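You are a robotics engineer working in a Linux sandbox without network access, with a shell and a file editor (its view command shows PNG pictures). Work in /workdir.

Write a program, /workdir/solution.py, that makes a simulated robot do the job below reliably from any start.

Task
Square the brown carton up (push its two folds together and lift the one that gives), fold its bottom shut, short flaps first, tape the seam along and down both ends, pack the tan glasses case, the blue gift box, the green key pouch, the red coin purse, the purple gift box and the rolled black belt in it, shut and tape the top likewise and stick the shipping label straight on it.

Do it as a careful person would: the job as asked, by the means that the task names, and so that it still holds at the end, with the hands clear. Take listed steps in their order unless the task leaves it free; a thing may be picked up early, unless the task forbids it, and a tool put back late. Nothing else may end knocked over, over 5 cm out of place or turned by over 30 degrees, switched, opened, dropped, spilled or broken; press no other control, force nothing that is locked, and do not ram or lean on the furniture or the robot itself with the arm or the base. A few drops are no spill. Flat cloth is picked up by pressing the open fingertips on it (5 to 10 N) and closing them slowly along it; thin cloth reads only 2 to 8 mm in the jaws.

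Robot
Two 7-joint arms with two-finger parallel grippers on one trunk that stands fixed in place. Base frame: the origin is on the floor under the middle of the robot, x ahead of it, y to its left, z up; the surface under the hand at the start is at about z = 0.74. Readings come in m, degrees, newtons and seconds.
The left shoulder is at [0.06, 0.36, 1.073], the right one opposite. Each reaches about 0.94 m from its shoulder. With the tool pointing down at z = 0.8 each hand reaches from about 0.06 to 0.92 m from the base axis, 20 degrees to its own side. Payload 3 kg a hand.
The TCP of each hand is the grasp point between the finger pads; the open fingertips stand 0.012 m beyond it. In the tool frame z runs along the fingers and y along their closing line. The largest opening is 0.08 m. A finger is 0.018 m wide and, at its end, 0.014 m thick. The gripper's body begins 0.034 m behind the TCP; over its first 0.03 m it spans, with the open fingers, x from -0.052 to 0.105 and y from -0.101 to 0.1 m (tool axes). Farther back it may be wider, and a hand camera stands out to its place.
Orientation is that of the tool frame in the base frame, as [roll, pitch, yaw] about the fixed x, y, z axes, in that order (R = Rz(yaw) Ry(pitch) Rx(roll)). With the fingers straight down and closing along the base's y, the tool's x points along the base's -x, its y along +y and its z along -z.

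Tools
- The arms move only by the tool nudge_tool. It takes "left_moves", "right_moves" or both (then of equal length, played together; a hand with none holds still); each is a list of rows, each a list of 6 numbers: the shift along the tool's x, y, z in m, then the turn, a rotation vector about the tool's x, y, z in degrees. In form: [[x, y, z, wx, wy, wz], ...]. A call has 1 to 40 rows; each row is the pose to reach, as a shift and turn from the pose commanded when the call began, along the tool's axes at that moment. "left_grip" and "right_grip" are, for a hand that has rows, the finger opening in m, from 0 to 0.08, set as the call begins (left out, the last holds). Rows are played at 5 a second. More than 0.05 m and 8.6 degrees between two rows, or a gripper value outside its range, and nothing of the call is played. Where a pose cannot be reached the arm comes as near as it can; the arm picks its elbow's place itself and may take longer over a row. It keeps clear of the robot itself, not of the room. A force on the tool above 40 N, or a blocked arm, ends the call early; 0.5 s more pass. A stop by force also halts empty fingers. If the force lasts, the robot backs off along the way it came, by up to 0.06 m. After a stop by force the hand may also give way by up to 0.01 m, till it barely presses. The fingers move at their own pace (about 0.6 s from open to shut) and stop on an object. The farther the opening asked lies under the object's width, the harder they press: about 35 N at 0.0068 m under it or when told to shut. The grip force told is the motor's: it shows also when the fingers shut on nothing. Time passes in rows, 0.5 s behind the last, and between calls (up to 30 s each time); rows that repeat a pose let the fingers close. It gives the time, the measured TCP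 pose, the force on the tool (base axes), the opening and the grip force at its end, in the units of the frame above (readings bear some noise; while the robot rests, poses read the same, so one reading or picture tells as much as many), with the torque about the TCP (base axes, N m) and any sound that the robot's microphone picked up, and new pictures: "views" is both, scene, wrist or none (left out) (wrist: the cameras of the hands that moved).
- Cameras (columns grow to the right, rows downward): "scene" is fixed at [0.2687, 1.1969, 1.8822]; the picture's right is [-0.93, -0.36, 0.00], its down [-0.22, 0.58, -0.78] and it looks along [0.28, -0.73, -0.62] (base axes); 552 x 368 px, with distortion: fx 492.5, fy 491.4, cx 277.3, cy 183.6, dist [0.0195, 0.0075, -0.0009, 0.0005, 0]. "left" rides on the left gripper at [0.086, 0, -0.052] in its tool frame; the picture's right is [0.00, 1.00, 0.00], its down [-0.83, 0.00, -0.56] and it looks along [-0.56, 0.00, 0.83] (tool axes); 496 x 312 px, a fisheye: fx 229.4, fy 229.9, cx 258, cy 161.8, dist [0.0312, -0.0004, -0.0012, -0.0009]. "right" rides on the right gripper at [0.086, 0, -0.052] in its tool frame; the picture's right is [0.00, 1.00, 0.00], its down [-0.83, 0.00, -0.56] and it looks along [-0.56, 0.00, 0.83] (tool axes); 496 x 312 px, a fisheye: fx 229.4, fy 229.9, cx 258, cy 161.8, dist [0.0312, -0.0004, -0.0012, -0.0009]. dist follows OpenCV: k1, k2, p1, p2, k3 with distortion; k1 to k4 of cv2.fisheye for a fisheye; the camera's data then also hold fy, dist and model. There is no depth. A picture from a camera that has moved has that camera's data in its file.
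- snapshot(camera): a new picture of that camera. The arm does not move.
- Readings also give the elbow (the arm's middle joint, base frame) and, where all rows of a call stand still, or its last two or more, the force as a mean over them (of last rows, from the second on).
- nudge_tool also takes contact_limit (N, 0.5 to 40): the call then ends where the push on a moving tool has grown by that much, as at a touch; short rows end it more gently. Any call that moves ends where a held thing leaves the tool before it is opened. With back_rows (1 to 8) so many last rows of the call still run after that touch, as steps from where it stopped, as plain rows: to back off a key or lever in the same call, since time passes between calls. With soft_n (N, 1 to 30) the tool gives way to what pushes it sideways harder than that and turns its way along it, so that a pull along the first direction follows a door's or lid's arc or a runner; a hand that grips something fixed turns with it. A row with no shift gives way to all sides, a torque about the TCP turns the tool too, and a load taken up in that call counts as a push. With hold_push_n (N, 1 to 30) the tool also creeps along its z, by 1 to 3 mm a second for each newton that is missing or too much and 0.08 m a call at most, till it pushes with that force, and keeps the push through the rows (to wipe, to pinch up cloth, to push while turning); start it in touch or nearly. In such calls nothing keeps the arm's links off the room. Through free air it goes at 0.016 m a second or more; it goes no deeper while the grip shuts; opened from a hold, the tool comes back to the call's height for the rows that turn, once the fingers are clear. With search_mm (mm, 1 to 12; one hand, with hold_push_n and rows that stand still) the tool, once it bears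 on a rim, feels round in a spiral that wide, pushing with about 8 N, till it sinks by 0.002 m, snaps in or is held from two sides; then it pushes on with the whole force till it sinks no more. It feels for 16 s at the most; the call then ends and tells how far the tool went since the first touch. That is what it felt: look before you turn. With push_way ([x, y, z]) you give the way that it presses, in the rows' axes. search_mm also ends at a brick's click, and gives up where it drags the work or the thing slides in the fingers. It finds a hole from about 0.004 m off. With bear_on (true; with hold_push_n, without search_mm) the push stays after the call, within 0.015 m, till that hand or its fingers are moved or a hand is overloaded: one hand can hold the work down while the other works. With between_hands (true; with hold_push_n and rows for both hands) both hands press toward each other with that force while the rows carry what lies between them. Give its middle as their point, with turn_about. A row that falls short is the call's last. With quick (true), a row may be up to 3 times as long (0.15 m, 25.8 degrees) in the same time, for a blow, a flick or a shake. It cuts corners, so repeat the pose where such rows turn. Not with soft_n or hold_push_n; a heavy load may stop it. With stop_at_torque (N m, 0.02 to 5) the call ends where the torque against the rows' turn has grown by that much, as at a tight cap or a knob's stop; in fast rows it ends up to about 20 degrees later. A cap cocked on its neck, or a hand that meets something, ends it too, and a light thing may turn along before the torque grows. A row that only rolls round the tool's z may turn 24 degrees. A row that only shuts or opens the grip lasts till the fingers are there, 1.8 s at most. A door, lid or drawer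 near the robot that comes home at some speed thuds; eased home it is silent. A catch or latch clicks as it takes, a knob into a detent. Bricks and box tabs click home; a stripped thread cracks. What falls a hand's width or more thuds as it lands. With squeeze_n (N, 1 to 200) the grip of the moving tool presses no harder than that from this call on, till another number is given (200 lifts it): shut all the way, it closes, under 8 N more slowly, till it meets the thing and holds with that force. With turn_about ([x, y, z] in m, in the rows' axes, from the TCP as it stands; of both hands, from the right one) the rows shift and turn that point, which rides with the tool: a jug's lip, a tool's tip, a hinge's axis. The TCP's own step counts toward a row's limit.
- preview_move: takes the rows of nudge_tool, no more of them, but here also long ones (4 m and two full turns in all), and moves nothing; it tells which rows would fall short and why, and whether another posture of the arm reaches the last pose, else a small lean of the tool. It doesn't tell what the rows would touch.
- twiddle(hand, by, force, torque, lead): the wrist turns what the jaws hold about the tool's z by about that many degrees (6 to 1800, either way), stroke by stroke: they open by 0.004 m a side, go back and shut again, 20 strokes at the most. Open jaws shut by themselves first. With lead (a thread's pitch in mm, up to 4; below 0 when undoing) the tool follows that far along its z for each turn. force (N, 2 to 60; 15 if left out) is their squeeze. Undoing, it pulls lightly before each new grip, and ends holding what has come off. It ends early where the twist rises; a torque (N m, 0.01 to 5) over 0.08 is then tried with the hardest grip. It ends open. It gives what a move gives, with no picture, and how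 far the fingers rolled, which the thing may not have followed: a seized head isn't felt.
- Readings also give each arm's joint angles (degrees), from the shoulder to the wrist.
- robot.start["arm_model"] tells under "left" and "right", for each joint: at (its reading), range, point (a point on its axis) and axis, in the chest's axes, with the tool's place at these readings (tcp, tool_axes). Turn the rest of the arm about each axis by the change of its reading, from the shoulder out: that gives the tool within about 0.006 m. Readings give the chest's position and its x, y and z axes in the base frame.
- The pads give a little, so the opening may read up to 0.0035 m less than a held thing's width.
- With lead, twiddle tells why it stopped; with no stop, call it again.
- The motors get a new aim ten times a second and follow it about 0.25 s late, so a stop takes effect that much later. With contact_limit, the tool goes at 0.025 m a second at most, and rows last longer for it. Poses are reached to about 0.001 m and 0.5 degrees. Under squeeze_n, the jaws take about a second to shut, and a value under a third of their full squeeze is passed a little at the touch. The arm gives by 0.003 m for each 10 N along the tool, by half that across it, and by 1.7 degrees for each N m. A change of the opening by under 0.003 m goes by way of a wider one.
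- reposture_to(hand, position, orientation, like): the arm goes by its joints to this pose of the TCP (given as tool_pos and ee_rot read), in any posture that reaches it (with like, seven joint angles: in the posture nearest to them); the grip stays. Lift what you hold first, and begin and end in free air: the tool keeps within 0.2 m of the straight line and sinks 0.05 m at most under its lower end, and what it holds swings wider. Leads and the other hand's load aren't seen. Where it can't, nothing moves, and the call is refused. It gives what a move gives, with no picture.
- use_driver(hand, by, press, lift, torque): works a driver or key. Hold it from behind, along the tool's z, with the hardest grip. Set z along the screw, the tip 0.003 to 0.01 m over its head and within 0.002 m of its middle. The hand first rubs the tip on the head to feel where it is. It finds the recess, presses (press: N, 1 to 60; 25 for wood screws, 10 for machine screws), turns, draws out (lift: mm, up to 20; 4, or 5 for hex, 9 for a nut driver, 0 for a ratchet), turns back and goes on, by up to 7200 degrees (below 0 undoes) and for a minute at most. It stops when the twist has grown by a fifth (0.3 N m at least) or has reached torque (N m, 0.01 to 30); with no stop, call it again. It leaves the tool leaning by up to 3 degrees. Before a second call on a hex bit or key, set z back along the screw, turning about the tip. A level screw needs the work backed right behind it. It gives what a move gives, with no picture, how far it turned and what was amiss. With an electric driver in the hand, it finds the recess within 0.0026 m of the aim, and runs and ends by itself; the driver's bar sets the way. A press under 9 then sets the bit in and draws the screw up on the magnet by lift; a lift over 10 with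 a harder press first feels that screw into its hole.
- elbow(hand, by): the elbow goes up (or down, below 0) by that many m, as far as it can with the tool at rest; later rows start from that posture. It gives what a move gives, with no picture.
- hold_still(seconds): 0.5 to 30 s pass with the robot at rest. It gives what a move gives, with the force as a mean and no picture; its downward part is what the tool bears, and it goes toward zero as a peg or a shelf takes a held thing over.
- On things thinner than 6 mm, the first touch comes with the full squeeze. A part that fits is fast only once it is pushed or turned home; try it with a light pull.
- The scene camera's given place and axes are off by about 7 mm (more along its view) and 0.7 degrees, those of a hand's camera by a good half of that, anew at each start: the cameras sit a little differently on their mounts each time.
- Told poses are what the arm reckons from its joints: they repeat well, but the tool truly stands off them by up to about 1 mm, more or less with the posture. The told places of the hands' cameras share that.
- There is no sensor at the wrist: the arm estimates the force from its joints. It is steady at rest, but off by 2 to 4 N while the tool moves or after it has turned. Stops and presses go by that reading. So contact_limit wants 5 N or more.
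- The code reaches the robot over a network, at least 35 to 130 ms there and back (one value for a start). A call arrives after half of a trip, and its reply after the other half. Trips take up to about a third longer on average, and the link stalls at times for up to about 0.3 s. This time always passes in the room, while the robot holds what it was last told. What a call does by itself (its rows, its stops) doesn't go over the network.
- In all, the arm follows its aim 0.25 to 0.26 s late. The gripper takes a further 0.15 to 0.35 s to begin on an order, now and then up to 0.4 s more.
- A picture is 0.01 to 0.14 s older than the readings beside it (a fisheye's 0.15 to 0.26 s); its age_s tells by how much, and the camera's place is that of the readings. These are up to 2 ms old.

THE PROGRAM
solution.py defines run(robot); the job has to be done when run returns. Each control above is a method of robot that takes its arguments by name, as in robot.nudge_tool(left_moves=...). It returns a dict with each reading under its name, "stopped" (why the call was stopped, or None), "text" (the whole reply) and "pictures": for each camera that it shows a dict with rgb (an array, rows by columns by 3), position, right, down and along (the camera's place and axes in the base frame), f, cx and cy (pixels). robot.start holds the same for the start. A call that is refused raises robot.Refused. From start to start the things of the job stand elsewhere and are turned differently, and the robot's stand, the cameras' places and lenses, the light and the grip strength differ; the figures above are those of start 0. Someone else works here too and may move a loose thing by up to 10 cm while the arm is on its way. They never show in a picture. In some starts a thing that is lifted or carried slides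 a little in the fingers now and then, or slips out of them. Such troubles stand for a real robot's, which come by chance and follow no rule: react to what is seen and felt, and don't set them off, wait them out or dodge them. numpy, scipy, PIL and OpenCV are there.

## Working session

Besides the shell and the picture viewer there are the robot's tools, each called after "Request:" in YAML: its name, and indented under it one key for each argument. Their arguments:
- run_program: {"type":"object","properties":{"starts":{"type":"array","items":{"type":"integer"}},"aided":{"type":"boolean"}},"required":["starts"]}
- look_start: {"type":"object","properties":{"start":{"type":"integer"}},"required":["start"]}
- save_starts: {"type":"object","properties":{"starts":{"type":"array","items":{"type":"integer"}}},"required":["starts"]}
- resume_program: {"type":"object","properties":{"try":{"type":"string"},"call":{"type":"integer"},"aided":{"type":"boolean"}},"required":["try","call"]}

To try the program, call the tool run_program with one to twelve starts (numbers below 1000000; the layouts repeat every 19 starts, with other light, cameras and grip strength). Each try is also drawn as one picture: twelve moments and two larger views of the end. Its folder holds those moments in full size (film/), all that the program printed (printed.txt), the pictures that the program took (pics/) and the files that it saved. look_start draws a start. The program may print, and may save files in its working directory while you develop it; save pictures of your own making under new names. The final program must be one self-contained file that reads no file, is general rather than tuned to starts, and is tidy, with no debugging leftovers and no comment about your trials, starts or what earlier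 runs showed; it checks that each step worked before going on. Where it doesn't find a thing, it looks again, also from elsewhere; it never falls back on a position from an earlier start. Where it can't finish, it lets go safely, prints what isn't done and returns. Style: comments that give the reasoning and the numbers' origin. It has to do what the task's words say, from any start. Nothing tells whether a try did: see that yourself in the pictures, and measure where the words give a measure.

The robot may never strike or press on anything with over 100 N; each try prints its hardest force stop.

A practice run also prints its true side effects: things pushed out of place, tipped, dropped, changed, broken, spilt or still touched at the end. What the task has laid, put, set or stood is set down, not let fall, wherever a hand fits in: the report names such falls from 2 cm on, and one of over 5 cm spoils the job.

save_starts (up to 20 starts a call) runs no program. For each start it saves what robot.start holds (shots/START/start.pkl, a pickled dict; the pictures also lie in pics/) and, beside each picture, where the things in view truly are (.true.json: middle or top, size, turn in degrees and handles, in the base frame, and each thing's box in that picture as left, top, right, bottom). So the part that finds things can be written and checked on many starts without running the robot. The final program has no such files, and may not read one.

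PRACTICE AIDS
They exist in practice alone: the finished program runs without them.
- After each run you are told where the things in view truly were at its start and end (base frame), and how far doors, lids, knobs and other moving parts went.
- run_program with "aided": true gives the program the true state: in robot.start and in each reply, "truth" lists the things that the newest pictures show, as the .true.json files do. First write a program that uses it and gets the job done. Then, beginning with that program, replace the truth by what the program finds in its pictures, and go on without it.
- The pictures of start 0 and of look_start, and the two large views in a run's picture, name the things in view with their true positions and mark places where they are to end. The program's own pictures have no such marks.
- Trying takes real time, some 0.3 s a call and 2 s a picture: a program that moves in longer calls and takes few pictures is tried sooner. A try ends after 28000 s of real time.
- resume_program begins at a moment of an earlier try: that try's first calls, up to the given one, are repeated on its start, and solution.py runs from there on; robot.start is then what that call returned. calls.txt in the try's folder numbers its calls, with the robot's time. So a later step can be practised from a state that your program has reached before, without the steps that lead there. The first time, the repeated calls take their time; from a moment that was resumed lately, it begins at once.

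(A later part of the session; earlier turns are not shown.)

```bash
cd /workdir; cat src/h_job.py
```

```text
# ---------------------------------------------------------------------------- the job

TRIES = 5               # of one step, before the job is given up
FLAT, SQUARE = 2, 88    # the angle between the carton's walls as it comes, and as it rests when squared
TAPE_LEG = 0.044        # down the end walls: as long as can be without the two strips meeting


class Spot(NamedTuple):
    """Where along the seam an item is set down, how high above the floor, and where its near side is pushed to."""
    y: float
    level: float
    push_to: float = 0.0


# The three low items go to the ends, so that the short flaps can be bent down over them; the others
# make a stack of 86 mm in the middle, where the floor is one board lower.
PACKING = {BLUE: Spot(0.022, -BOARD, 0.060), PURSE: Spot(-0.022, -BOARD, -0.066), GREEN: Spot(-0.022, -BOARD, -0.029),
           CASE: Spot(0.009, -BOARD), PURPLE: Spot(0.004, 0.028), BELT: Spot(0.0, 0.056)}


def both(frame, tool, values):
    """For each hand the path of tool(hand, value) in a frame."""
    return {hand: [frame @ tool(hand, value) for value in values] for hand in HANDS}


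class Job(Bench):
    """The steps. Each begins with a look, so that it can be tried again after a trouble."""

    def __init__(self, robot):
        super().__init__(robot)
        self.station = None
        self.walls = FLAT           # the angle between the carton's walls; None while it is not known
        self.middle, self.short, self.long = ON_FLAPS, 0, 0
        self.wedging = set()        # the items that would not slide
        self.droop = 0              # by how much the gun has turned in the fingers
        self.strip_cut = False      # a seam is taped, but the gun is not yet back
        self.lost = None            # the load that has left the fingers and is still to be found
        self.gun_home = None        # where the gun was gripped before it slipped, and so has to go back to

    def expect(self, place, short, long):
        """The carton now stands about here, with its upper flaps at these angles."""
        self.places[CARTON], self.short, self.long = place, short, long
        self.carton_shape, self.carton_solid = standing(self.middle, short, long)

    def short_creases(self):
        return self.places[CARTON] @ level(0, 0, 90, self.middle + SHORT_CREASE)

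    def long_creases(self):
        return self.places[CARTON] @ shift(z=self.middle + LONG_CREASE)

    def press(self, hand, poses, way, force):
        """Go on through the poses until the push back along way has grown by force; gives the last one's index."""
        self.arms.move({hand: self.arms.aim[hand]})
        free = self.arms.force(hand)
        for index, tool in enumerate(poses):
            self.arms.move({hand: tool}, step=0.002, rest=2)
            if (self.arms.force(hand) - free) @ way > force:
                return index
        raise Trouble("the hand felt nothing where it was to press")

    # ---- making room

    def look_around(self):
        views = self.survey([CARTON, GUN, LABEL, *ATTITUDES])
        self.map_table(views)
        self.find_leaflet(views)
        self.station = plan_station(self.places)

    def reserved(self):
        """The room for the open carton and for turning it."""
        return [(standing(ON_BOTTOM, SPREAD, SPREAD)[1], packing_place(self.station))] + [
            (TURNING_ROOM, between(place(self.station), self.station, 0.5)) for place in (across, packing_place)]

    def approach(self, name, hold):
        """Come above an item and look at it; False if it is not where the plan was made for."""
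        self.park(*HANDS)
        self.travel({hold.hand: self.places[name] @ hold.tool @ APPROACH}, grip=0.08)
        off = self.locate(name, self.look(hold.hand))
        if off is None:
            self.survey([name])
        return off is not None and off < 0.012 and hold.works(self.places[name], self.obstacles(name))

    def pick(self, name, hold):
        """From above the item: grip it and lift it a little."""
        hand, item, tool = hold.hand, ITEMS[name], self.places[name] @ hold.tool
        self.arms.move({hand: tool @ shift(z=-0.04)}, grip=hold.opening)
        if self.arms.move({hand: tool}, contact_limit=10):
            raise Trouble(f"the hand met something on its way to the {name}")
        width = self.arms.grip(hand, 0, squeeze=25)
        if abs(width - hold.width) > 0.005:
            self.arms.grip(hand, hold.opening)
            raise Trouble(f"the fingers shut to {width:.3f} m on the {name}")
        box = prism(rectangle(-item.length / 2, item.length / 2, -item.width / 2, item.width / 2), 0, item.height)
        self.load = Load(name, hand, tool, hold.opening, apply(inverse(hold.tool), box))
        self.arms.move({hand: [shift(z=0.01) @ tool, UP @ tool]})

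    def put_down(self, hand, tool, opening):
        """Lower the load until it touches, for it may have slid in the fingers, and let go."""
        self.arms.move({hand: tool}, step=0.01, contact_limit=7)
        self.arms.grip(hand, opening)
        self.load, self.arms.trail = None, []

    def put_back(self):
        """Return the load to where it was taken from, gently enough for the heavy tape gun."""
        _, hand, tool, opening, corners = self.load
        self.travel({hand: shift(z=0.11) @ tool}, corners, 0.025, 6)
        self.arms.move({hand: shift(z=0.012) @ tool}, step=0.012)
        self.put_down(hand, tool, opening)
        self.arms.move({hand: UP @ tool})

    def carry(self, name, hold, goal):
        hand, end = hold.hand, goal @ hold.tool
        self.pick(name, hold)
        self.travel({hand: end @ APPROACH}, self.load.corners)
        self.arms.move({hand: shift(z=0.02) @ end})
        self.put_down(hand, end, hold.opening)
        self.places[name] = goal

    def slide(self, name, hold, goal):
        hand, start, end = hold.hand, self.places[name] @ hold.tool, goal @ hold.tool
        self.arms.move({hand: shift(z=0.006) @ start}, step=0.02, grip=hold.opening, rest=2)
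        self.press(hand, [shift(z=-depth) @ start for depth in np.arange(0, 0.008, 0.001)], Z, 5)
        end[2, 3] = self.arms.aim[hand][2, 3]
        self.wedging.add(name)      # unless it gets there without a stop
        if not self.arms.move({hand: end}, step=0.01, contact_limit=25):
            self.wedging.remove(name)
        self.places[name] = shift(*(self.arms.aim[hand] - start)[:2, 3]) @ self.places[name]

    def draw_off(self, name, hold, goal):
        """Slide an item away from what it leans on, so slowly that the fingertips can follow its top down."""
        hand, (start, end) = hold.hand, (shift(z=0.015) @ place @ hold.tool for place in (self.places[name], goal))
        self.arms.move({hand: start}, step=0.02, grip=hold.opening, rest=2)
        self.arms.move({hand: [start] * 10 + [between(start, end, share) for share in np.linspace(0, 1, 30)]},
                       hold_push_n=7, push_way=(-start[2, :3]).tolist())
        self.arms.settle(hand)
        self.places[name] = flattened(goal)

    def shift_item(self, name, hold, goal):
        if self.approach(name, hold):
            way = self.carry if hold.width else self.draw_off if self.is_raised(name) else self.slide
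            way(name, hold, goal)
            self.arms.move({hold.hand: self.arms.aim[hold.hand] @ APPROACH}, rest=2)
            self.arms.grip(hold.hand, 0.08)
            if not self.lost and self.locate(name, self.look(hold.hand)) is None:
                self.survey([name])

    def free_item(self, name, reserved, is_free):
        """Move the item, and neighbours that are in its way, until is_free(); False if that fails."""
        for _ in range(7):
            if is_free():
                return True
            plan = plan_next_shift(name, self.places, self.obstacles, reserved, self.bare, self.wedging)
            if plan is None:
                return False
            self.shift_item(*plan)
        return is_free()

    def clear(self, rooms):
        """Move all items out of these rooms."""
        for name in ITEMS:
            if name in self.places and not self.free_item(
                    name, self.reserved() + rooms, lambda: gap(SOLIDS[name], self.places[name], rooms) > 0.004):
                raise Trouble(f"the {name} is in the way and cannot be moved")

    def make_room(self):
        """Slide the flat carton to where the fingers fit beside both of its folds."""
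        way = plan_drag(self.places)
        self.clear([(SQUARING_ROOM, way[-1]), (TURNING_ROOM, self.station)] + [(FLAT_SOLID, place) for place in way])
        planned_from = self.places[CARTON]
        self.watch_carton()
        start = self.places[CARTON]
        if apart(start, planned_from)[0] > 0.01:
            raise Trouble("the carton has been moved")
        self.travel({hand: start @ pressing_flat(hand, -0.06) for hand in HANDS})
        # 2.5 mm into the card give about 6 N a hand; the pads hold on it better than it does on the table.
        self.arms.land({hand: start @ pressing_flat(hand, 0.0025) for hand in HANDS})
        self.arms.move({hand: [place @ pressing_flat(hand, 0.0025) for place in way] for hand in HANDS})
        self.arms.move(both(way[-1], pressing_flat, [-0.06]))
        self.places[CARTON] = way[-1]
        self.watch_carton()
        if offset(self.places[CARTON], way[-1]) > 0.016:
            raise Trouble("the carton did not slide along")
        # What lies behind or beside the station can be reached more easily now than past the open carton.
        for name in ATTITUDES:
            if abs(self.places[name][1, 3] - self.station[1, 3]) < 0.3:
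                self.free_item(name, self.reserved() + [(SQUARING_ROOM, self.places[CARTON])], lambda: packing_hold(
                    name, self.places[name], self.obstacles(name)[:-1] + self.reserved()[:1]))

    # ---- erecting the carton

    def square_up(self):
        self.watch_carton()
        flat, arms = self.places[CARTON], self.arms

        def at_folds(*stages):      # a stage is the walls' angle and how far each hand aims into its fold
            return {"left": [flat @ pushing_left_fold(*stage) for stage in stages],
                    "right": [flat @ lifting_right_fold(*stage) for stage in stages]}

        first = max(self.walls - 2, FLAT)       # aimed low, the fingertip does not miss a half-open fold
        self.travel({hand: UP @ path[0] for hand, path in at_folds((first, -0.009)).items()}, grip=0.08)
        arms.grip("left", 0.04)
        arms.move(at_folds((first, -0.009)), step=0.02)
        free = self.squeeze()
        arms.move(at_folds((first, 0.004)), step=0.005)
        if first == FLAT:
            # The arms give 1 mm for each newton. Once it is lifted a little, the right fold gives at 10 to 20 N.
            arms.move(at_folds((8, 0.004), (8, 0.015)), step=0.005, rest=3)
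            arms.move(at_folds((14, 0.01), (20, 0.007), (25, 0.006), (30, 0.005)), step=0.008, rest=2)
            if not 2 < self.squeeze() - free < 19:      # still flat, it would be 13 mm wider and take 25 N
                arms.move(at_folds((FLAT, 0.004), (FLAT, -0.009)), step=0.008)
                arms.trail = []
                raise Trouble("the carton's fold did not give")
            first = 30
        arms.trail, self.walls = [], None       # from here the way out leads up, not back under the folds
        self.carton_shape, self.carton_solid = lying(SQUARE)
        arms.move(at_folds(*[(angle, np.interp(angle, [30, 60], [0.005, 0.002]))
                             for angle in sweep(first + 2, SQUARE, 2.5)]))
        self.set_walls(flat)
        self.see_walls()
        if self.walls < SQUARE - 6:
            raise Trouble(f"the carton's walls sprang back to {self.walls} degrees")

    def set_walls(self, place):
        """A crease keeps two thirds of its bend, so the walls go on to nearly their limit of 135 degrees."""
        arms, depths = self.arms, np.arange(0.004, 0.0095, 0.001)
        arms.move({"right": place @ bending_walls(90, 0.003)}, step=0.003)
        # Once the left hand is gone, only friction under the fingertip and on the table holds the walls up.
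        depth = depths[self.press("right", [place @ bending_walls(90, depth) for depth in depths], Z, 4)]
        arms.move({"left": [shift(0, 0.02, 0.06) @ arms.aim["left"], shift(0, 0.18, 0.22) @ arms.aim["left"]]})
        arms.move({"right": [place @ bending_walls(angle, np.interp(angle, [100, 120], [depth, 0.003]))
                             for angle in sweep(90, 131, 3)]})
        arms.wait(55)
        arms.move({"right": [place @ bending_walls(angle, 0.001) for angle in sweep(128, SQUARE, 3)]})
        arms.move({"right": shift(z=0.05) @ arms.aim["right"]}, step=0.01)

    def see_walls(self):
        """See that the walls stand square, or else at which angle their outline fits best."""
        self.travel({hand: self.places[CARTON] @ tool for hand, tool in self.over_carton().items()}, grip=0.08)
        views, walls = self.look(*HANDS), SQUARE
        if self.locate(CARTON, views) is None:
            found = {}
            for angle in range(10, 100, 2):
                self.carton_shape = tube_shape(angle)
                found[angle] = self.find(CARTON, views, self.places[CARTON])
            walls = max(found, key=lambda angle: found[angle][0])
        self.walls, (self.carton_shape, self.carton_solid) = walls, lying(walls)

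    def stand_up(self):
        """Clamp the tube by its short walls and stand it on its top flaps at the station."""
        self.watch_carton()
        start, end = self.places[CARTON] @ shift(z=FLANK), level(*across(self.station)[:2, 3], 0, TABLE + ON_FLAPS)

        def clamp(hand, room):      # high on the walls and rolled, to keep the gripper above the gun
            return clamping(hand, END + room, 0.05, -55)

        self.travel({hand: start @ clamp(hand, 0.03) for hand in HANDS}, grip=0.035)
        self.clamp(both(start, clamp, [-0.0035]))
        height = TABLE + np.hypot(FLAP_END, FLANK) + 0.008
        turning = [pose(np.r_[between(start, end, s)[:2, 3], height], between(start, end, s)[:3, :3] @ rot(Y, 90 * s))
                   for s in np.linspace(0, 1, 14)]
        end = end @ pose(rotation=rot(Y, 90))
        self.arms.move({hand: [frame @ clamp(hand, -0.0035) for frame in turning + [shift(z=0.008) @ end]]
                        for hand in HANDS}, step=0.02)
        self.arms.move(both(end, clamp, [-0.0035]), step=0.004)
        self.arms.move(both(end, clamp, [0.035]), step=0.01)
        self.expect(across(self.station), 0, 0)

    def squeeze(self):
        """The force with which the hands are pushed apart."""
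        return (self.arms.force("left") - self.arms.force("right"))[1] / 2

    def clamp(self, paths):
        """Close both hands on the carton and make sure that it is between them."""
        free = self.squeeze()
        self.arms.move(paths, step=0.01, rest=2)
        if self.squeeze() - free < 2.5:
            raise Trouble("the carton is not between the hands")
< truncated lines 278-532 >
...elf.long_creases(), spreading_long, 0.08)
        self.expect(self.places[CARTON], 0, SPREAD)

    def turn_for_packing(self):
        def near_short_flap(_):
            return pose((BOARD / 2 - END, 0, ON_BOTTOM + SHORT_CREASE + FLAP - 0.013), rot(Z, -90) @ DOWN)

        self.turn_carton("left", near_short_flap, 0, packing_place(self.station))

    def spread_short_flaps(self):
        self.watch_carton()
        self.spread(self.short_creases(), spreading_short, 0.06)
        self.expect(self.places[CARTON], SPREAD, SPREAD)

    # ---- packing

    def floor(self):
        return self.places[CARTON] @ level(0, 0, 90, FLOOR)

    def pack(self, name):
        item, (y, level_, push_to) = ITEMS[name], PACKING[name]
        if name not in self.places:     # it is inside already
            return

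        def hold_now():
            return packing_hold(name, self.places[name], self.obstacles(name))

        for _ in range(4):
            if not self.free_item(name, self.obstacles()[-1:], hold_now):
                raise Trouble(f"the fingers cannot get at the {name}")
            hold = hold_now()
            if self.approach(name, hold):
                break
        else:
            raise Trouble(f"the {name} is not seen clearly")
        hand, way = hold.hand, np.sign(push_to)
        self.pick(name, hold)
        load = self.load
        self.travel({hand: self.floor() @ inside(0, 0.26)}, load.corners)
        if self.locate(CARTON, self.look(hand)) is None:
            raise Trouble("the carton is not seen under the hand")
        # The gripper is nearly as long as the carton; tilting it takes the fingers farther toward an end.
        # The stack's first item comes down on the roomy side too, so that no finger lands on a neighbour.
        floor, side = self.floor(), way or int(level_ < 0)

        def over(y, tilt, room):
            height = level_ + room + item.grip_height * cos(tilt) + item.width / 2 * abs(sin(tilt))
            return floor @ inside(y, height, tilt)

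        way_down = [inside(0, 0.23), inside(0, 0.14), inside(0.022 * side, 0.11, 12 * side)]
        self.arms.move({hand: [floor @ tool for tool in way_down] + [over(0.022 * side, 12 * side, 0.02)]}, step=0.03)
        self.put_down(hand, [over(0.022 * side, 12 * side, 0.006), over(y, 12 * way, 0.006), over(y, 12 * way, 0)],
                      item.width + 0.007)
        del self.places[name]
        self.arms.move({hand: floor @ inside(y, max(level_, 0) + item.height + 0.028, 12 * way)})
        if way:
            self.push_along(hand, floor, item, way, abs(push_to))
        self.leave_carton(hand)
        if self.spot_inside(name, hand) is None:
            self.lost = load
            raise Trouble(f"the {name} is not seen in the carton")

    def leave_carton(self, hand):
        way_up = [shift(z=0.04) @ self.arms.aim[hand]] + [self.floor() @ inside(0, height) for height in (0.15, 0.26)]
        self.arms.move({hand: way_up}, rest=2)
        self.arms.settle(hand)

    def spot_inside(self, name, hand):
        """From above the carton: where along the seam an item shows, or None."""
        item, (view,) = ITEMS[name], self.look(hand)
        grid = np.stack(np.meshgrid(sweep(-WIDTH / 2, WIDTH / 2, 0.003), sweep(-LENGTH / 2, LENGTH / 2, 0.003),
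                                    [PACKING[name].level + item.height]), -1)[:, :, 0]
        own = cv2.blur(sample(view.mask(item.shape.colours[:1]), view.project(apply(self.floor(), grid))), (5, 5)) > 0.6
        # Its main colour covers half of its top or more; the other items' rims make up less than a tenth.
        seen = own.mean() * LENGTH * WIDTH > 0.2 * item.length * item.width
        return np.median(grid[own][:, 1]) if seen else None

    def push_along(self, hand, floor, item, way, distance):
        """Shut fingers go down beside the item; as they open, the back of one pushes it toward the end."""
        height, behind = item.height, -way * max(0.026, item.width / 2)
        over = [floor @ inside(0, height + 0.028), floor @ inside(behind, height + 0.028, -15 * way)]
        self.arms.move({hand: over}, grip=0)
        self.arms.move({hand: floor @ inside(behind, height + 0.002, -15 * way)}, contact_limit=8)
        upright = floor @ inside(-way * FINGER_THICKNESS, height - 0.002)
        self.arms.move({hand: upright}, step=0.005, turn=3)
        opening = min(0.08, 2 * distance)
        end = floor @ inside(way * (distance - FINGER_THICKNESS - opening / 2), height - 0.002)
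        self.arms.move({hand: [upright] * 3 + [end]}, step=0.005, grip=opening)

    # ---- labelling

    def label_site(self):
        """As the leaflet on the table shows it: lengthwise, in the middle of one long flap."""
        return self.long_creases() @ shift(0, -FLANK / 2, BOARD / 2)

    def peel_label(self):
        self.watch_carton()
        self.park("right")
        self.visit(LABEL, {"left": pose((-0.03, 0, 0.24), rot(Y, -10) @ rot(Z, -90) @ DOWN)}, grip=0.08)
        label, (tool, opening) = self.places[LABEL] @ shift(z=FEEDER_HEIGHT), pinching_tab(0)
        self.arms.move({"left": [label @ shift(-0.02, 0, z) @ tool for z in (0.06, -0.003)]}, grip=opening)
        self.arms.move({"left": label @ shift(z=-0.002) @ tool}, step=0.005, rest=2)
        for tool, opening in map(pinching_tab, (20, 38, TAB_PITCH)):
            self.arms.move({"left": label @ tool}, step=0.003, grip=opening, rest=4, squeeze_n=15)
        self.arms.move({"left": label @ shift(-0.024, 0, 0.018) @ tool}, step=0.002)
        self.arms.move({"left": label @ shift(-0.03, 0, 0.11) @ tool}, step=0.02, rest=2)
        far_end = np.linspace((0.05, 0.01, 0), (0.05, 0.03, 0), 20)
        if self.look("left")[0].share(["white"], apply(label, far_end)) > 0.5:
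            raise Trouble("the label stayed on its feeder")

    def lay_label(self):
        arms = self.arms
        if arms.opening("left") > 0.01:     # they were opened after a trouble; the label hangs on by its glue
            arms.grip("left", 0, squeeze=15)
        for x, z in ((0, 0.2), (-0.06, 0.26), (0.06, 0.24)):
            watching = self.label_site() @ pose((x, -0.19, z), rot(Z, 90) @ DOWN)
            self.travel({"left": self.label_site() @ laying_label(65, 0.09), "right": watching}, LABEL_LOAD)
            if self.locate(CARTON, self.look(*HANDS)) is not None:
                break
        else:
            raise Trouble("the carton is not seen under the label")
        site = self.label_site()
        arms.move({"left": [site @ laying_label(65, room) for room in (0.04, 0.01)]})
        arms.move({"left": [site @ laying_label(angle, 0.001) for angle in sweep(65, 0, 5)]}, step=0.008)
        # The glue holds on the lower finger too, so the right hand keeps the label down while it is drawn off.
        way_in = [site @ shift(0.03, -0.03) @ holding_label(0.06), site @ holding_label(0.008)]
        arms.move({"right": way_in}, grip=0.01)
        self.press("right", [site @ holding_label(-depth) for depth in np.arange(0, 0.01, 0.0015)], Z, 7)
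        arms.grip("left", 0.012)
        arms.move({"left": arms.aim["left"] @ shift(z=-0.03)}, step=0.004)
        arms.move({"right": way_in[::-1] + [watching]})

    def press_label(self):
        """Press each third on, near its sides and in its middle; 6 mm beyond the touch give about 12 N."""
        site = self.label_site()
        self.park("left")
        self.travel({"right": site @ at((TAB, 0, 0.05), DOWN)})
        for opening, x in product((0.04, 0.004), (TAB, 0, -TAB)):
            above, pressed = (site @ at((x, 0, z), DOWN) for z in (0.01, -0.006))
            self.arms.move({"right": above}, grip=opening, rest=4)
            self.arms.move({"right": [pressed] * 5 + [above]}, step=0.002)
            self.arms.settle("right")
        self.check_label()

    def check_label(self):
        self.watch_carton()
        expected = self.label_site() @ shift(z=-FEEDER_HEIGHT)
        (seen,), (support,) = fit(self.look(*HANDS), [(LABEL_SHAPE, expected)], (12, 5, 2))
        if support < FOUND or apart(seen, expected)[1] > 5:
            raise Trouble("the label is not seen lying straight on the carton")

    # ---- after a trouble

    def withdraw(self, trouble):
        """Get the hands out of the work, and empty."""
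        arms = self.arms
        if not self.load:
            arms.retrace()
        elif isinstance(trouble, Slipped):
            if self.load.name == GUN:
                self.gun_home = self.load.taken_at
            self.lost, self.load, arms.trail = self.lost or self.load, None, []
        else:
            if self.load.name == GUN and arms.aim["right"][2, 2] > -0.3:
                # The raised gun comes off the card, then leaves to the right and stands up about its roller.
                off = shift(z=0.008) @ arms.aim["right"] @ shift(0.012, 0.02)
                aside = at(apply(off, ROLLER) + (-0.03, -0.2, 0), taping(0, 0, -10)[:3, :3], ROLLER)
                with suppress(Trouble):
                    arms.move({"right": [off, aside]}, step=0.012)
            self.put_back()
        self.park(*HANDS)

    def is_raised(self, name):
        return self.places[name][2, 3] > TABLE + 0.004

    def look_for_fallen(self, name):
        """Note where an item is, on whichever face and on whatever it has landed; gives its attitude."""
        for attitude in ATTITUDES[name]:
            self.places.pop(attitude, None)
        for views in self.overview():
            found = []
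            for raised, attitude in product((0, 0.015, 0.045, 0.075), ATTITUDES[name]):
                support, place = self.find(attitude, views, None, raised)
                found.append((support - 0.1 * bool(raised), attitude, place))   # free to tilt, any shape fits better
            support, attitude, place = max(found, key=lambda option: option[0])
            if support > CLEAR:
                break
        if support < FOUND:
            raise Trouble(f"the {name} is not seen on the table")
        self.places[attitude] = place
        if not self.is_raised(attitude):
            self.places[attitude] = flattened(place)
        return attitude

    def lay_flat(self, name):
        """Get an item that has slipped from the fingers to lie flat on the table again."""
        for _ in range(5):
            attitude = self.look_for_fallen(name)
            place, obstacles = self.places[attitude], self.obstacles(attitude)
            if self.is_raised(attitude):
                plan = plan_shift(attitude, place, obstacles, obstacles[-1:], self.bare, [attitude])
            elif attitude != name:
                plan = plan_toppling(attitude, place, obstacles)
            else:
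                return
            if plan is None:
                raise Trouble(f"the fingers cannot get at the {attitude}")
            self.shift_item(attitude, *plan)
        raise Trouble(f"the {name} does not lie flat")

    def fish_out(self, load):
        """If a load has fallen into the carton, take it back to the table, so that it can be set down properly.

        Gives False if it stays inside.
        """
        name, hand, floor = load.name, load.hand, self.floor()
        self.travel({hand: floor @ inside(0, 0.26)}, grip=0.08)
        for _ in range(3):
            y = self.spot_inside(name, hand)
            if y is None:
                return True
            # The gripper can go 15 mm off the middle. A finger that lands on the item draws it along as it shuts.
            way_down = [floor @ inside(np.clip(y, -0.015, 0.015), height)
                        for height in (0.13, PACKING[name].level + ITEMS[name].grip_height)]
            self.arms.move({hand: way_down[0]}, step=0.03, grip=0.08)
            self.arms.move({hand: way_down[1]}, contact_limit=7)
            if self.arms.grip(hand, 0, squeeze=25) > 0.018:
                self.load = load
            self.leave_carton(hand)
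            if self.load:
                self.put_back()
                return True
        return False

    def take_stock(self):
        """Find what has left the fingers, and see where the trouble has left the carton."""
        if self.lost and self.lost.name == GUN:
            self.places.pop(GUN, None)
            self.survey([GUN])
        elif self.lost and self.short == SPREAD and not self.fish_out(self.lost):
            print(f"The {self.lost.name} stays where it has fallen into the carton: the fingers cannot get at it.")
            self.places.pop(self.lost.name, None)
        elif self.lost:
            self.lay_flat(self.lost.name)
        self.lost = None
        if self.walls is None:
            self.see_walls()
        if CARTON in self.places:
            self.watch_carton()

    # ---- the whole

    def steps(self):
        return [("look over the table", self.look_around),
                ("make room round the carton", self.make_room),
                ("square the carton up", self.square_up),
                ("stand it bottom up", self.stand_up),
                ("fold the short bottom flaps", partial(self.fold_short_flaps, 156, 20)),
                ("turn the bottom's seam to the robot", self.turn_for_taping),
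                ("fold the long bottom flaps", self.fold_long_flaps),
                ("tape the bottom", self.seal),
                ("turn the carton over", self.turn_over),
                ("spread the long top flaps", self.spread_long_flaps),
                ("turn the carton for packing", self.turn_for_packing),
                ("spread the short top flaps", self.spread_short_flaps),
                *[(f"pack the {name}", partial(self.pack, name)) for name in PACKING],
                ("fold the short top flaps", partial(self.fold_short_flaps, 149, 120)),
                ("turn the top's seam to the robot", self.turn_for_taping),
                ("fold the long top flaps", self.fold_long_flaps),
                ("tape the top", self.seal),
                ("peel the label off its feeder", self.peel_label),
                ("lay the label on the top", self.lay_label),
                ("press the label on", self.press_label),
                ("take the hands away", partial(self.park, *HANDS))]

    def do(self):
        steps, troubles, setbacks = self.steps(), [], (Trouble, self.arms.robot.Refused)
        while steps and len(troubles) < TRIES:
            text, step = steps[0]
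            try:
                if troubles:
                    self.withdraw(troubles[-1])
                    self.take_stock()
                step()
                steps, troubles = steps[1:], []
            except setbacks as trouble:
                print(f"Trying to {text}: {trouble}.")
                troubles.append(trouble)
        if troubles:
            with suppress(*setbacks):
                self.withdraw(troubles[-1])
        print("Not done: " + "; ".join(text for text, _ in steps) if steps else "Done.")


def run(robot):
    Job(robot).do()
```

```bash
cd /workdir; sed -n 276,535p src/h_job.py
```

```text
        if self.squeeze() - free < 2.5:
            raise Trouble("the carton is not between the hands")

    def fold_short_flaps(self, angle, seconds):
        """Bend the short flaps so far and so long that they stay level, else the long ones jam on them.

        A flap that is held for t seconds keeps about 0.52 + 0.028 ln t of its bend.
        """
        self.watch_carton()
        creases, first = self.short_creases(), self.short - 15
        self.travel({hand: UP @ creases @ folding_short(hand, first) for hand in HANDS}, grip=0.08)
        self.arms.move(both(creases, folding_short, sweep(first, 90, 8)), step=0.02)
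        self.arms.move(both(creases, folding_short, sweep(90, angle, 5)), contact_limit=20)
        self.arms.wait(seconds)
        self.arms.move(both(creases, folding_short, sweep(angle - 10, 40, 10)))
        self.expect(self.places[CARTON], None, self.long)

    def turn_carton(self, hand, on_flap_at, angle, goal):
        """Take a flap, at this angle, between the fingers and slide the carton to the goal."""
        self.watch_carton()
        start = self.places[CARTON]
        self.park(OTHER[hand])
        self.travel({hand: start @ on_flap_at(angle) @ shift(z=-0.06)}, grip=0.05)
        self.arms.move({hand: start @ on_flap_at(angle)})
        if not 0.001 < self.arms.grip(hand, 0, squeeze=15) < 0.007:
            raise Trouble("the fingers missed the flap")
        self.arms.move({hand: [start @ on_flap_at(a) for a in sweep(angle, 0, 8)]
                        + [between(start, goal, s) @ on_flap_at(0) for s in np.linspace(0, 1, 16)]})
        self.arms.grip(hand, 0.05)
        self.arms.move({hand: UP @ self.arms.aim[hand]})
        self.places[CARTON] = goal

    def turn_for_taping(self):
        def near_long_flap(angle):
            crease = pose((0, BOARD / 2 - FLANK, self.middle + LONG_CREASE), rot(X, -angle))
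            return crease @ pose((0, 0, FLAP - 0.013), rot(Z, 180) @ DOWN)

        self.turn_carton("right", near_long_flap, self.long, self.station)
        self.expect(self.station, None, (self.long, 0.4 * self.long))       # the held flap springs partly back

    def fold_long_flaps(self):
        """Fold both; they spring back to about 48 degrees, and the left hand then holds them shut."""
        self.watch_carton()
        creases = self.long_creases()
        self.travel({hand: UP @ creases @ folding_long(hand, -48) for hand in HANDS}, grip=0.08)
        self.arms.move(both(creases, folding_long, sweep(-48, 0, 12)), step=0.02)
        if self.arms.move(both(creases, folding_long, sweep(0, 88, 5)), contact_limit=22):
            raise Trouble("the long flaps jam")
        self.arms.wait(10)
        self.arms.move(both(creases, folding_long, sweep(80, 20, 10)))
        self.expect(self.places[CARTON], None, 50)

    # ---- taping

    def fetch_gun(self):
        self.visit(GUN, {"right": pose((0, 0, 0.22), DOWN)}, grip=0.08)
        tool = self.places[GUN] @ GUN_GRIP
        self.arms.move({"right": shift(z=0.04) @ tool}, grip=0.045)
        if self.arms.move({"right": tool}, contact_limit=10):
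            raise Trouble("the hand met something on its way to the tape gun")
        # A push on the roller pries the jaws open, unless a finger is braced against the roll.
        # That is about 3 mm away; to be sure of it the fingers slide on, and push the gun along.
        self.arms.grip("right", GUN_HANDLE_WIDTH + 0.002)
        self.arms.move({"right": tool @ shift(-0.012)}, step=0.003)
        if abs(self.arms.grip("right", 0) - GUN_HANDLE_WIDTH) > 0.004:
            self.arms.grip("right", 0.045)
            raise Trouble("the fingers missed the tape gun's handle")
        home = tool @ shift(-0.003) if self.gun_home is None else self.gun_home
        self.load, self.gun_home = Load(GUN, "right", home, 0.045, GUN_LOAD), None

    def handle_distance(self):
        """How far the held gun's handle is from the hand camera, by how wide it looks."""
        view, shares = self.look("right")[0], []
        camera = pose(view.camera()[:3, 3], self.arms.tool("right")[:3, :3])
        for x in np.linspace(-0.010, 0.002, 7):     # lines across the handle, 80 mm long and 38 mm from the camera
            redness, _, brightness = view.tones_along(camera, (x, -0.04, 0.038), (x, 0.04, 0.038)).T
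            lit = brightness > -2                   # where the handle nearly touches the lens it is black
            shares.append(np.mean(~lit | (redness > np.percentile(redness[lit], 90) - 0.45)))   # card is 0.6 less red
        return 0.038 * GUN_HANDLE_WIDTH / (0.08 * np.median(shares))

    def bring_to_station(self):
        """Slide the carton back if it has been dragged off the place where the gun reaches both ends."""
        self.watch_carton()
        if offset(self.places[CARTON], self.station) > 0.025:
            start, end = (place @ shift(z=self.middle) for place in (self.places[CARTON], self.station))
            self.park(*HANDS)
            self.travel({hand: start @ clamping_low(hand, 0.022) for hand in HANDS}, grip=0.07)
            self.clamp(both(start, clamping_low, [-0.004]))
            self.arms.move(both(end, clamping_low, [-0.004, 0.022]), step=0.01, turn=3)
            self.places[CARTON] = self.station
            self.park(*HANDS)
            self.watch_carton()

    def raise_gun(self):
        """Stand the gun up to the right of the far wall, from where it can pass behind the left hand.

        While it is level its weight nearly turns it between the pads, so it is carried gently. If it has
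        turned all the same it is gripped anew, and if it turns again that is allowed for.
        """
        lying_flat = self.handle_distance()
        self.arms.move({"right": shift(z=0.05) @ self.arms.aim["right"]}, step=0.007)
        beside = shift(-0.02, -0.22) @ self.long_creases() @ taping(ON_WALL + 0.02, 0.03, 0)
        self.travel({"right": beside}, GUN_LOAD, 0.016, 5)
        # The lines are 82 mm from the grip. A gun that has held firm reads 0 to 2.2 degrees.
        droop = np.degrees((lying_flat - self.handle_distance()) / 0.082) - 1
        limit, self.droop = 12 if self.droop else 2.5, droop if abs(droop) > 2.5 else 0
        if abs(droop) > limit:
            raise Trouble("the tape gun has turned in the fingers")

    def gun_at(self, x, z, lean):
        return self.long_creases() @ taping(x, z, lean) @ pose(rotation=rot(Y, -self.droop))

    def roll(self, *places, step=0.004):
        self.arms.move({"right": [self.gun_at(*place) for place in places]}, step=step, turn=5)

    def tape_far_wall(self):
        self.roll((ON_WALL + 0.016, 0.03, 1), (ON_WALL + 0.013, -TAPE_LEG, 1), step=0.04)
        self.arms.sounds = ""
        # Arm and carton give about 13 mm before the tape's end takes; a softer try leaves no mark.
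        for x in ON_WALL - np.arange(0.013, 0.026, 0.003):
            self.roll((x + 0.012, -TAPE_LEG, 1), step=0.01)
            self.roll((x, -TAPE_LEG, 1), (x, -0.028, 1))
            if "rip" in self.arms.sounds:
                break
        else:
            raise Trouble("no tape came off the roll on the far wall")
        self.roll((x - 0.002, -0.025, 1), (x - 0.003, -0.004, 1))

    def tape_seam(self):
        # Round both edges the roller stays clear of the card, where it would catch; the tape wraps by itself.
        self.roll((ON_WALL, 0, 1), (END + 0.011, 0.008, 1), (END + 0.005, 0.016, 1),
                  (END - 0.004, 0.02, 1), (END - 0.014, 0.021, 0))
        heights = np.arange(0.018, 0.002, -0.001)
        z = heights[self.press("right", [self.gun_at(END - 0.014, height, 0) for height in heights], Z, 5)]
        self.roll((0.04, z, 0), step=0.008)
        self.expect(self.places[CARTON], None, None)
        self.change_hold()
        self.arms.sounds = ""
        # The arm cannot fold up enough to keep the gun upright, so it leans more and more.
        self.roll((-0.05, z, -20), (-0.08, z, -35), (-0.112, z - 0.002, -50), (-0.12, z - 0.002, -55), step=0.01)
        if "rip" not in self.arms.sounds:
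            raise Trouble("no tape came off the roll along the seam")
        self.roll((-END - 0.004, z, -55), (-END - 0.012, 0.008, -60), (-ON_WALL - 0.006, -0.01, -70),
                  (-ON_WALL - 0.006, -0.023, -78), step=0.006)

    def tape_near_wall(self):
        arms, top = self.arms, self.long_creases()
        arms.sounds = ""
        depths = np.arange(-0.002, 0.02, 0.002) - ON_WALL
        touch = depths[self.press("right", [self.gun_at(x, -0.023, -78) for x in depths], -top[:3, 0], 4.5)]
        for x in touch + np.arange(0.001, 0.008, 0.002):
            self.roll((x, -0.023, -78))
            if "rip" in arms.sounds:
                break
        self.roll((x + 0.001, -TAPE_LEG, -78))
        # Standing the gun up on its roller brings the blade to the tape, at about 40 degrees.
        self.roll(*[(x, -TAPE_LEG, lean) for lean in sweep(-78, -46, 4)], step=0.02)
        for depth, lean in product((0, 0.003, 0.006), (-42, -38)):
            self.roll((x + depth, -TAPE_LEG, lean), step=0.008)
            if "snap" in arms.sounds:
                break
        self.roll((-ON_WALL - 0.05, -TAPE_LEG, lean), step=0.012)
        arms.move({"right": shift(0, -0.2, 0.05) @ top @ taping(-ON_WALL - 0.06, -0.05, -20)})
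        arms.move({"left": UP @ arms.aim["left"]})
        if "rip" not in arms.sounds or "snap" not in arms.sounds:
            raise Trouble("the tape was not heard to take on the near wall and to be cut")

    def change_hold(self):
        """The left hand leaves the seam to the gun and holds the carton from the side."""
        top = self.long_creases()
        self.arms.move({"left": [shift(z=0.04) @ top @ HOLD_ASTRIDE, top @ shift(0, 0.17, 0.06) @ HOLD_ASTRIDE,
                                 top @ shift(-0.03, 0.08, 0.05) @ HOLD_ASIDE, top @ shift(z=0.02) @ HOLD_ASIDE]})
        self.arms.land({"left": top @ HOLD_ASIDE})

    def seal(self):
        """One strip: up the far wall, along the seam toward the robot, and down the near wall."""
        if not self.strip_cut:
            self.bring_to_station()
            self.park("right")
            self.travel({"left": shift(z=0.11) @ self.long_creases() @ HOLD_ASTRIDE}, grip=0.08)
            self.arms.land({"left": self.long_creases() @ HOLD_ASTRIDE})
            self.fetch_gun()
            self.raise_gun()
            self.tape_far_wall()
            self.tape_seam()
            self.tape_near_wall()
            self.strip_cut = True
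        if self.gun_home is not None:       # the gun has slipped on its way back
            self.fetch_gun()
        if self.load:
            self.put_back()
        self.strip_cut = False
        for where, contrast in self.tape_contrasts().items():
            if contrast < 0.08:
                raise Trouble(f"no tape is seen on the {where}")

    def tape_contrasts(self):
        """By how much the strip's log red/blue exceeds that of the card beside it; tape gives 0.5, in shade 0.2."""
        self.watch_carton()
        top = self.long_creases()
        hand = "left" if top[1, 3] > 0.025 else "right"     # the one that is nearer to the far wall
        self.park(OTHER[hand])
        self.travel({hand: top @ level(END, 0, -130 * SIDE[hand], 0) @ pose((-0.05, 0, 0.05), rot(Y, 15) @ DOWN)})
        far, = self.look(hand)
        self.travel({hand: top @ pose((-END - 0.05, 0, 0.1), DOWN)})
        near, = self.look(hand)
        self.park(hand)

        def contrast(view, start, end):
            middle, *sides = (np.mean(view.tones_along(top @ shift(y=y), start, end) @ (1, -1, 0))
                              for y in (0, -0.05, 0.05))
            return middle - np.mean(sides)

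        return {"far wall": contrast(far, (END, 0, -0.015), (END, 0, -0.035)),
                "seam's far half": contrast(near, (0.02, 0, BOARD / 2), (0.1, 0, BOARD / 2)),
                "seam's near half": contrast(near, (-0.02, 0, BOARD / 2), (-0.11, 0, BOARD / 2)),
                "near wall": contrast(near, (-END, 0, -0.015), (-END, 0, -0.035))}

    # ---- turning it over and opening the top

    def turn_over(self):
        """Clamp the long walls and roll the carton end over end."""
        self.watch_carton()
        start = self.places[CARTON] @ shift(z=ON_FLAPS)
        goal = level(0.665, self.station[1, 3], -5)
        high, end = shift(z=0.07) @ start, goal @ shift(z=ON_BOTTOM + 0.001)

        def below(hand, room):      # fingers pointing a little up, so that the camera clears the flaps
            return clamping(hand, FLANK + room, -0.01, -180, -12)

        def rolling(hand):
            reach = FLANK - 0.004
            return ([high @ clamping(hand, reach, 0.01 * cos(roll), roll) for roll in sweep(-180, 0, 6)]
                    + [between(high, shift(z=0.08) @ end, share) @ clamping(hand, reach, 0.01, 0, 30 * share)
                       for share in np.linspace(0.2, 1, 5)]
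                    + [shift(z=0.008) @ end @ clamping_low(hand, -0.004)])

        self.park(*HANDS)
        self.travel({hand: start @ below(hand, 0.03) for hand in HANDS}, grip=0.07)
        self.clamp(both(start, below, [-0.004]))
        self.arms.move({hand: rolling(hand) for hand in HANDS}, step=0.02)
        self.arms.move(both(end, clamping_low, [-0.004]), step=0.004)
        self.arms.move(both(end, clamping_low, [0.022]), step=0.01)
        self.middle = ON_BOTTOM
        self.expect(goal, 0, 0)

    def spread(self, creases, tool, opening):
        self.travel({hand: UP @ creases @ tool(hand, -9) for hand in HANDS}, grip=opening)
        self.arms.move(both(creases, tool, sweep(-9, 70, 10)))
        self.arms.move(both(creases, tool, sweep(70, 10, 10)))
        self.arms.move({hand: UP @ self.arms.aim[hand] for hand in HANDS})

    def spread_long_flaps(self):
        """Upright flaps would be in the wrist's way when the hand reaches down to the floor."""
        self.park(*HANDS)
        self.watch_carton()
        self.spread(self.long_creases(), spreading_long, 0.08)
        self.expect(self.places[CARTON], 0, SPREAD)

    def turn_for_packing(self):
```

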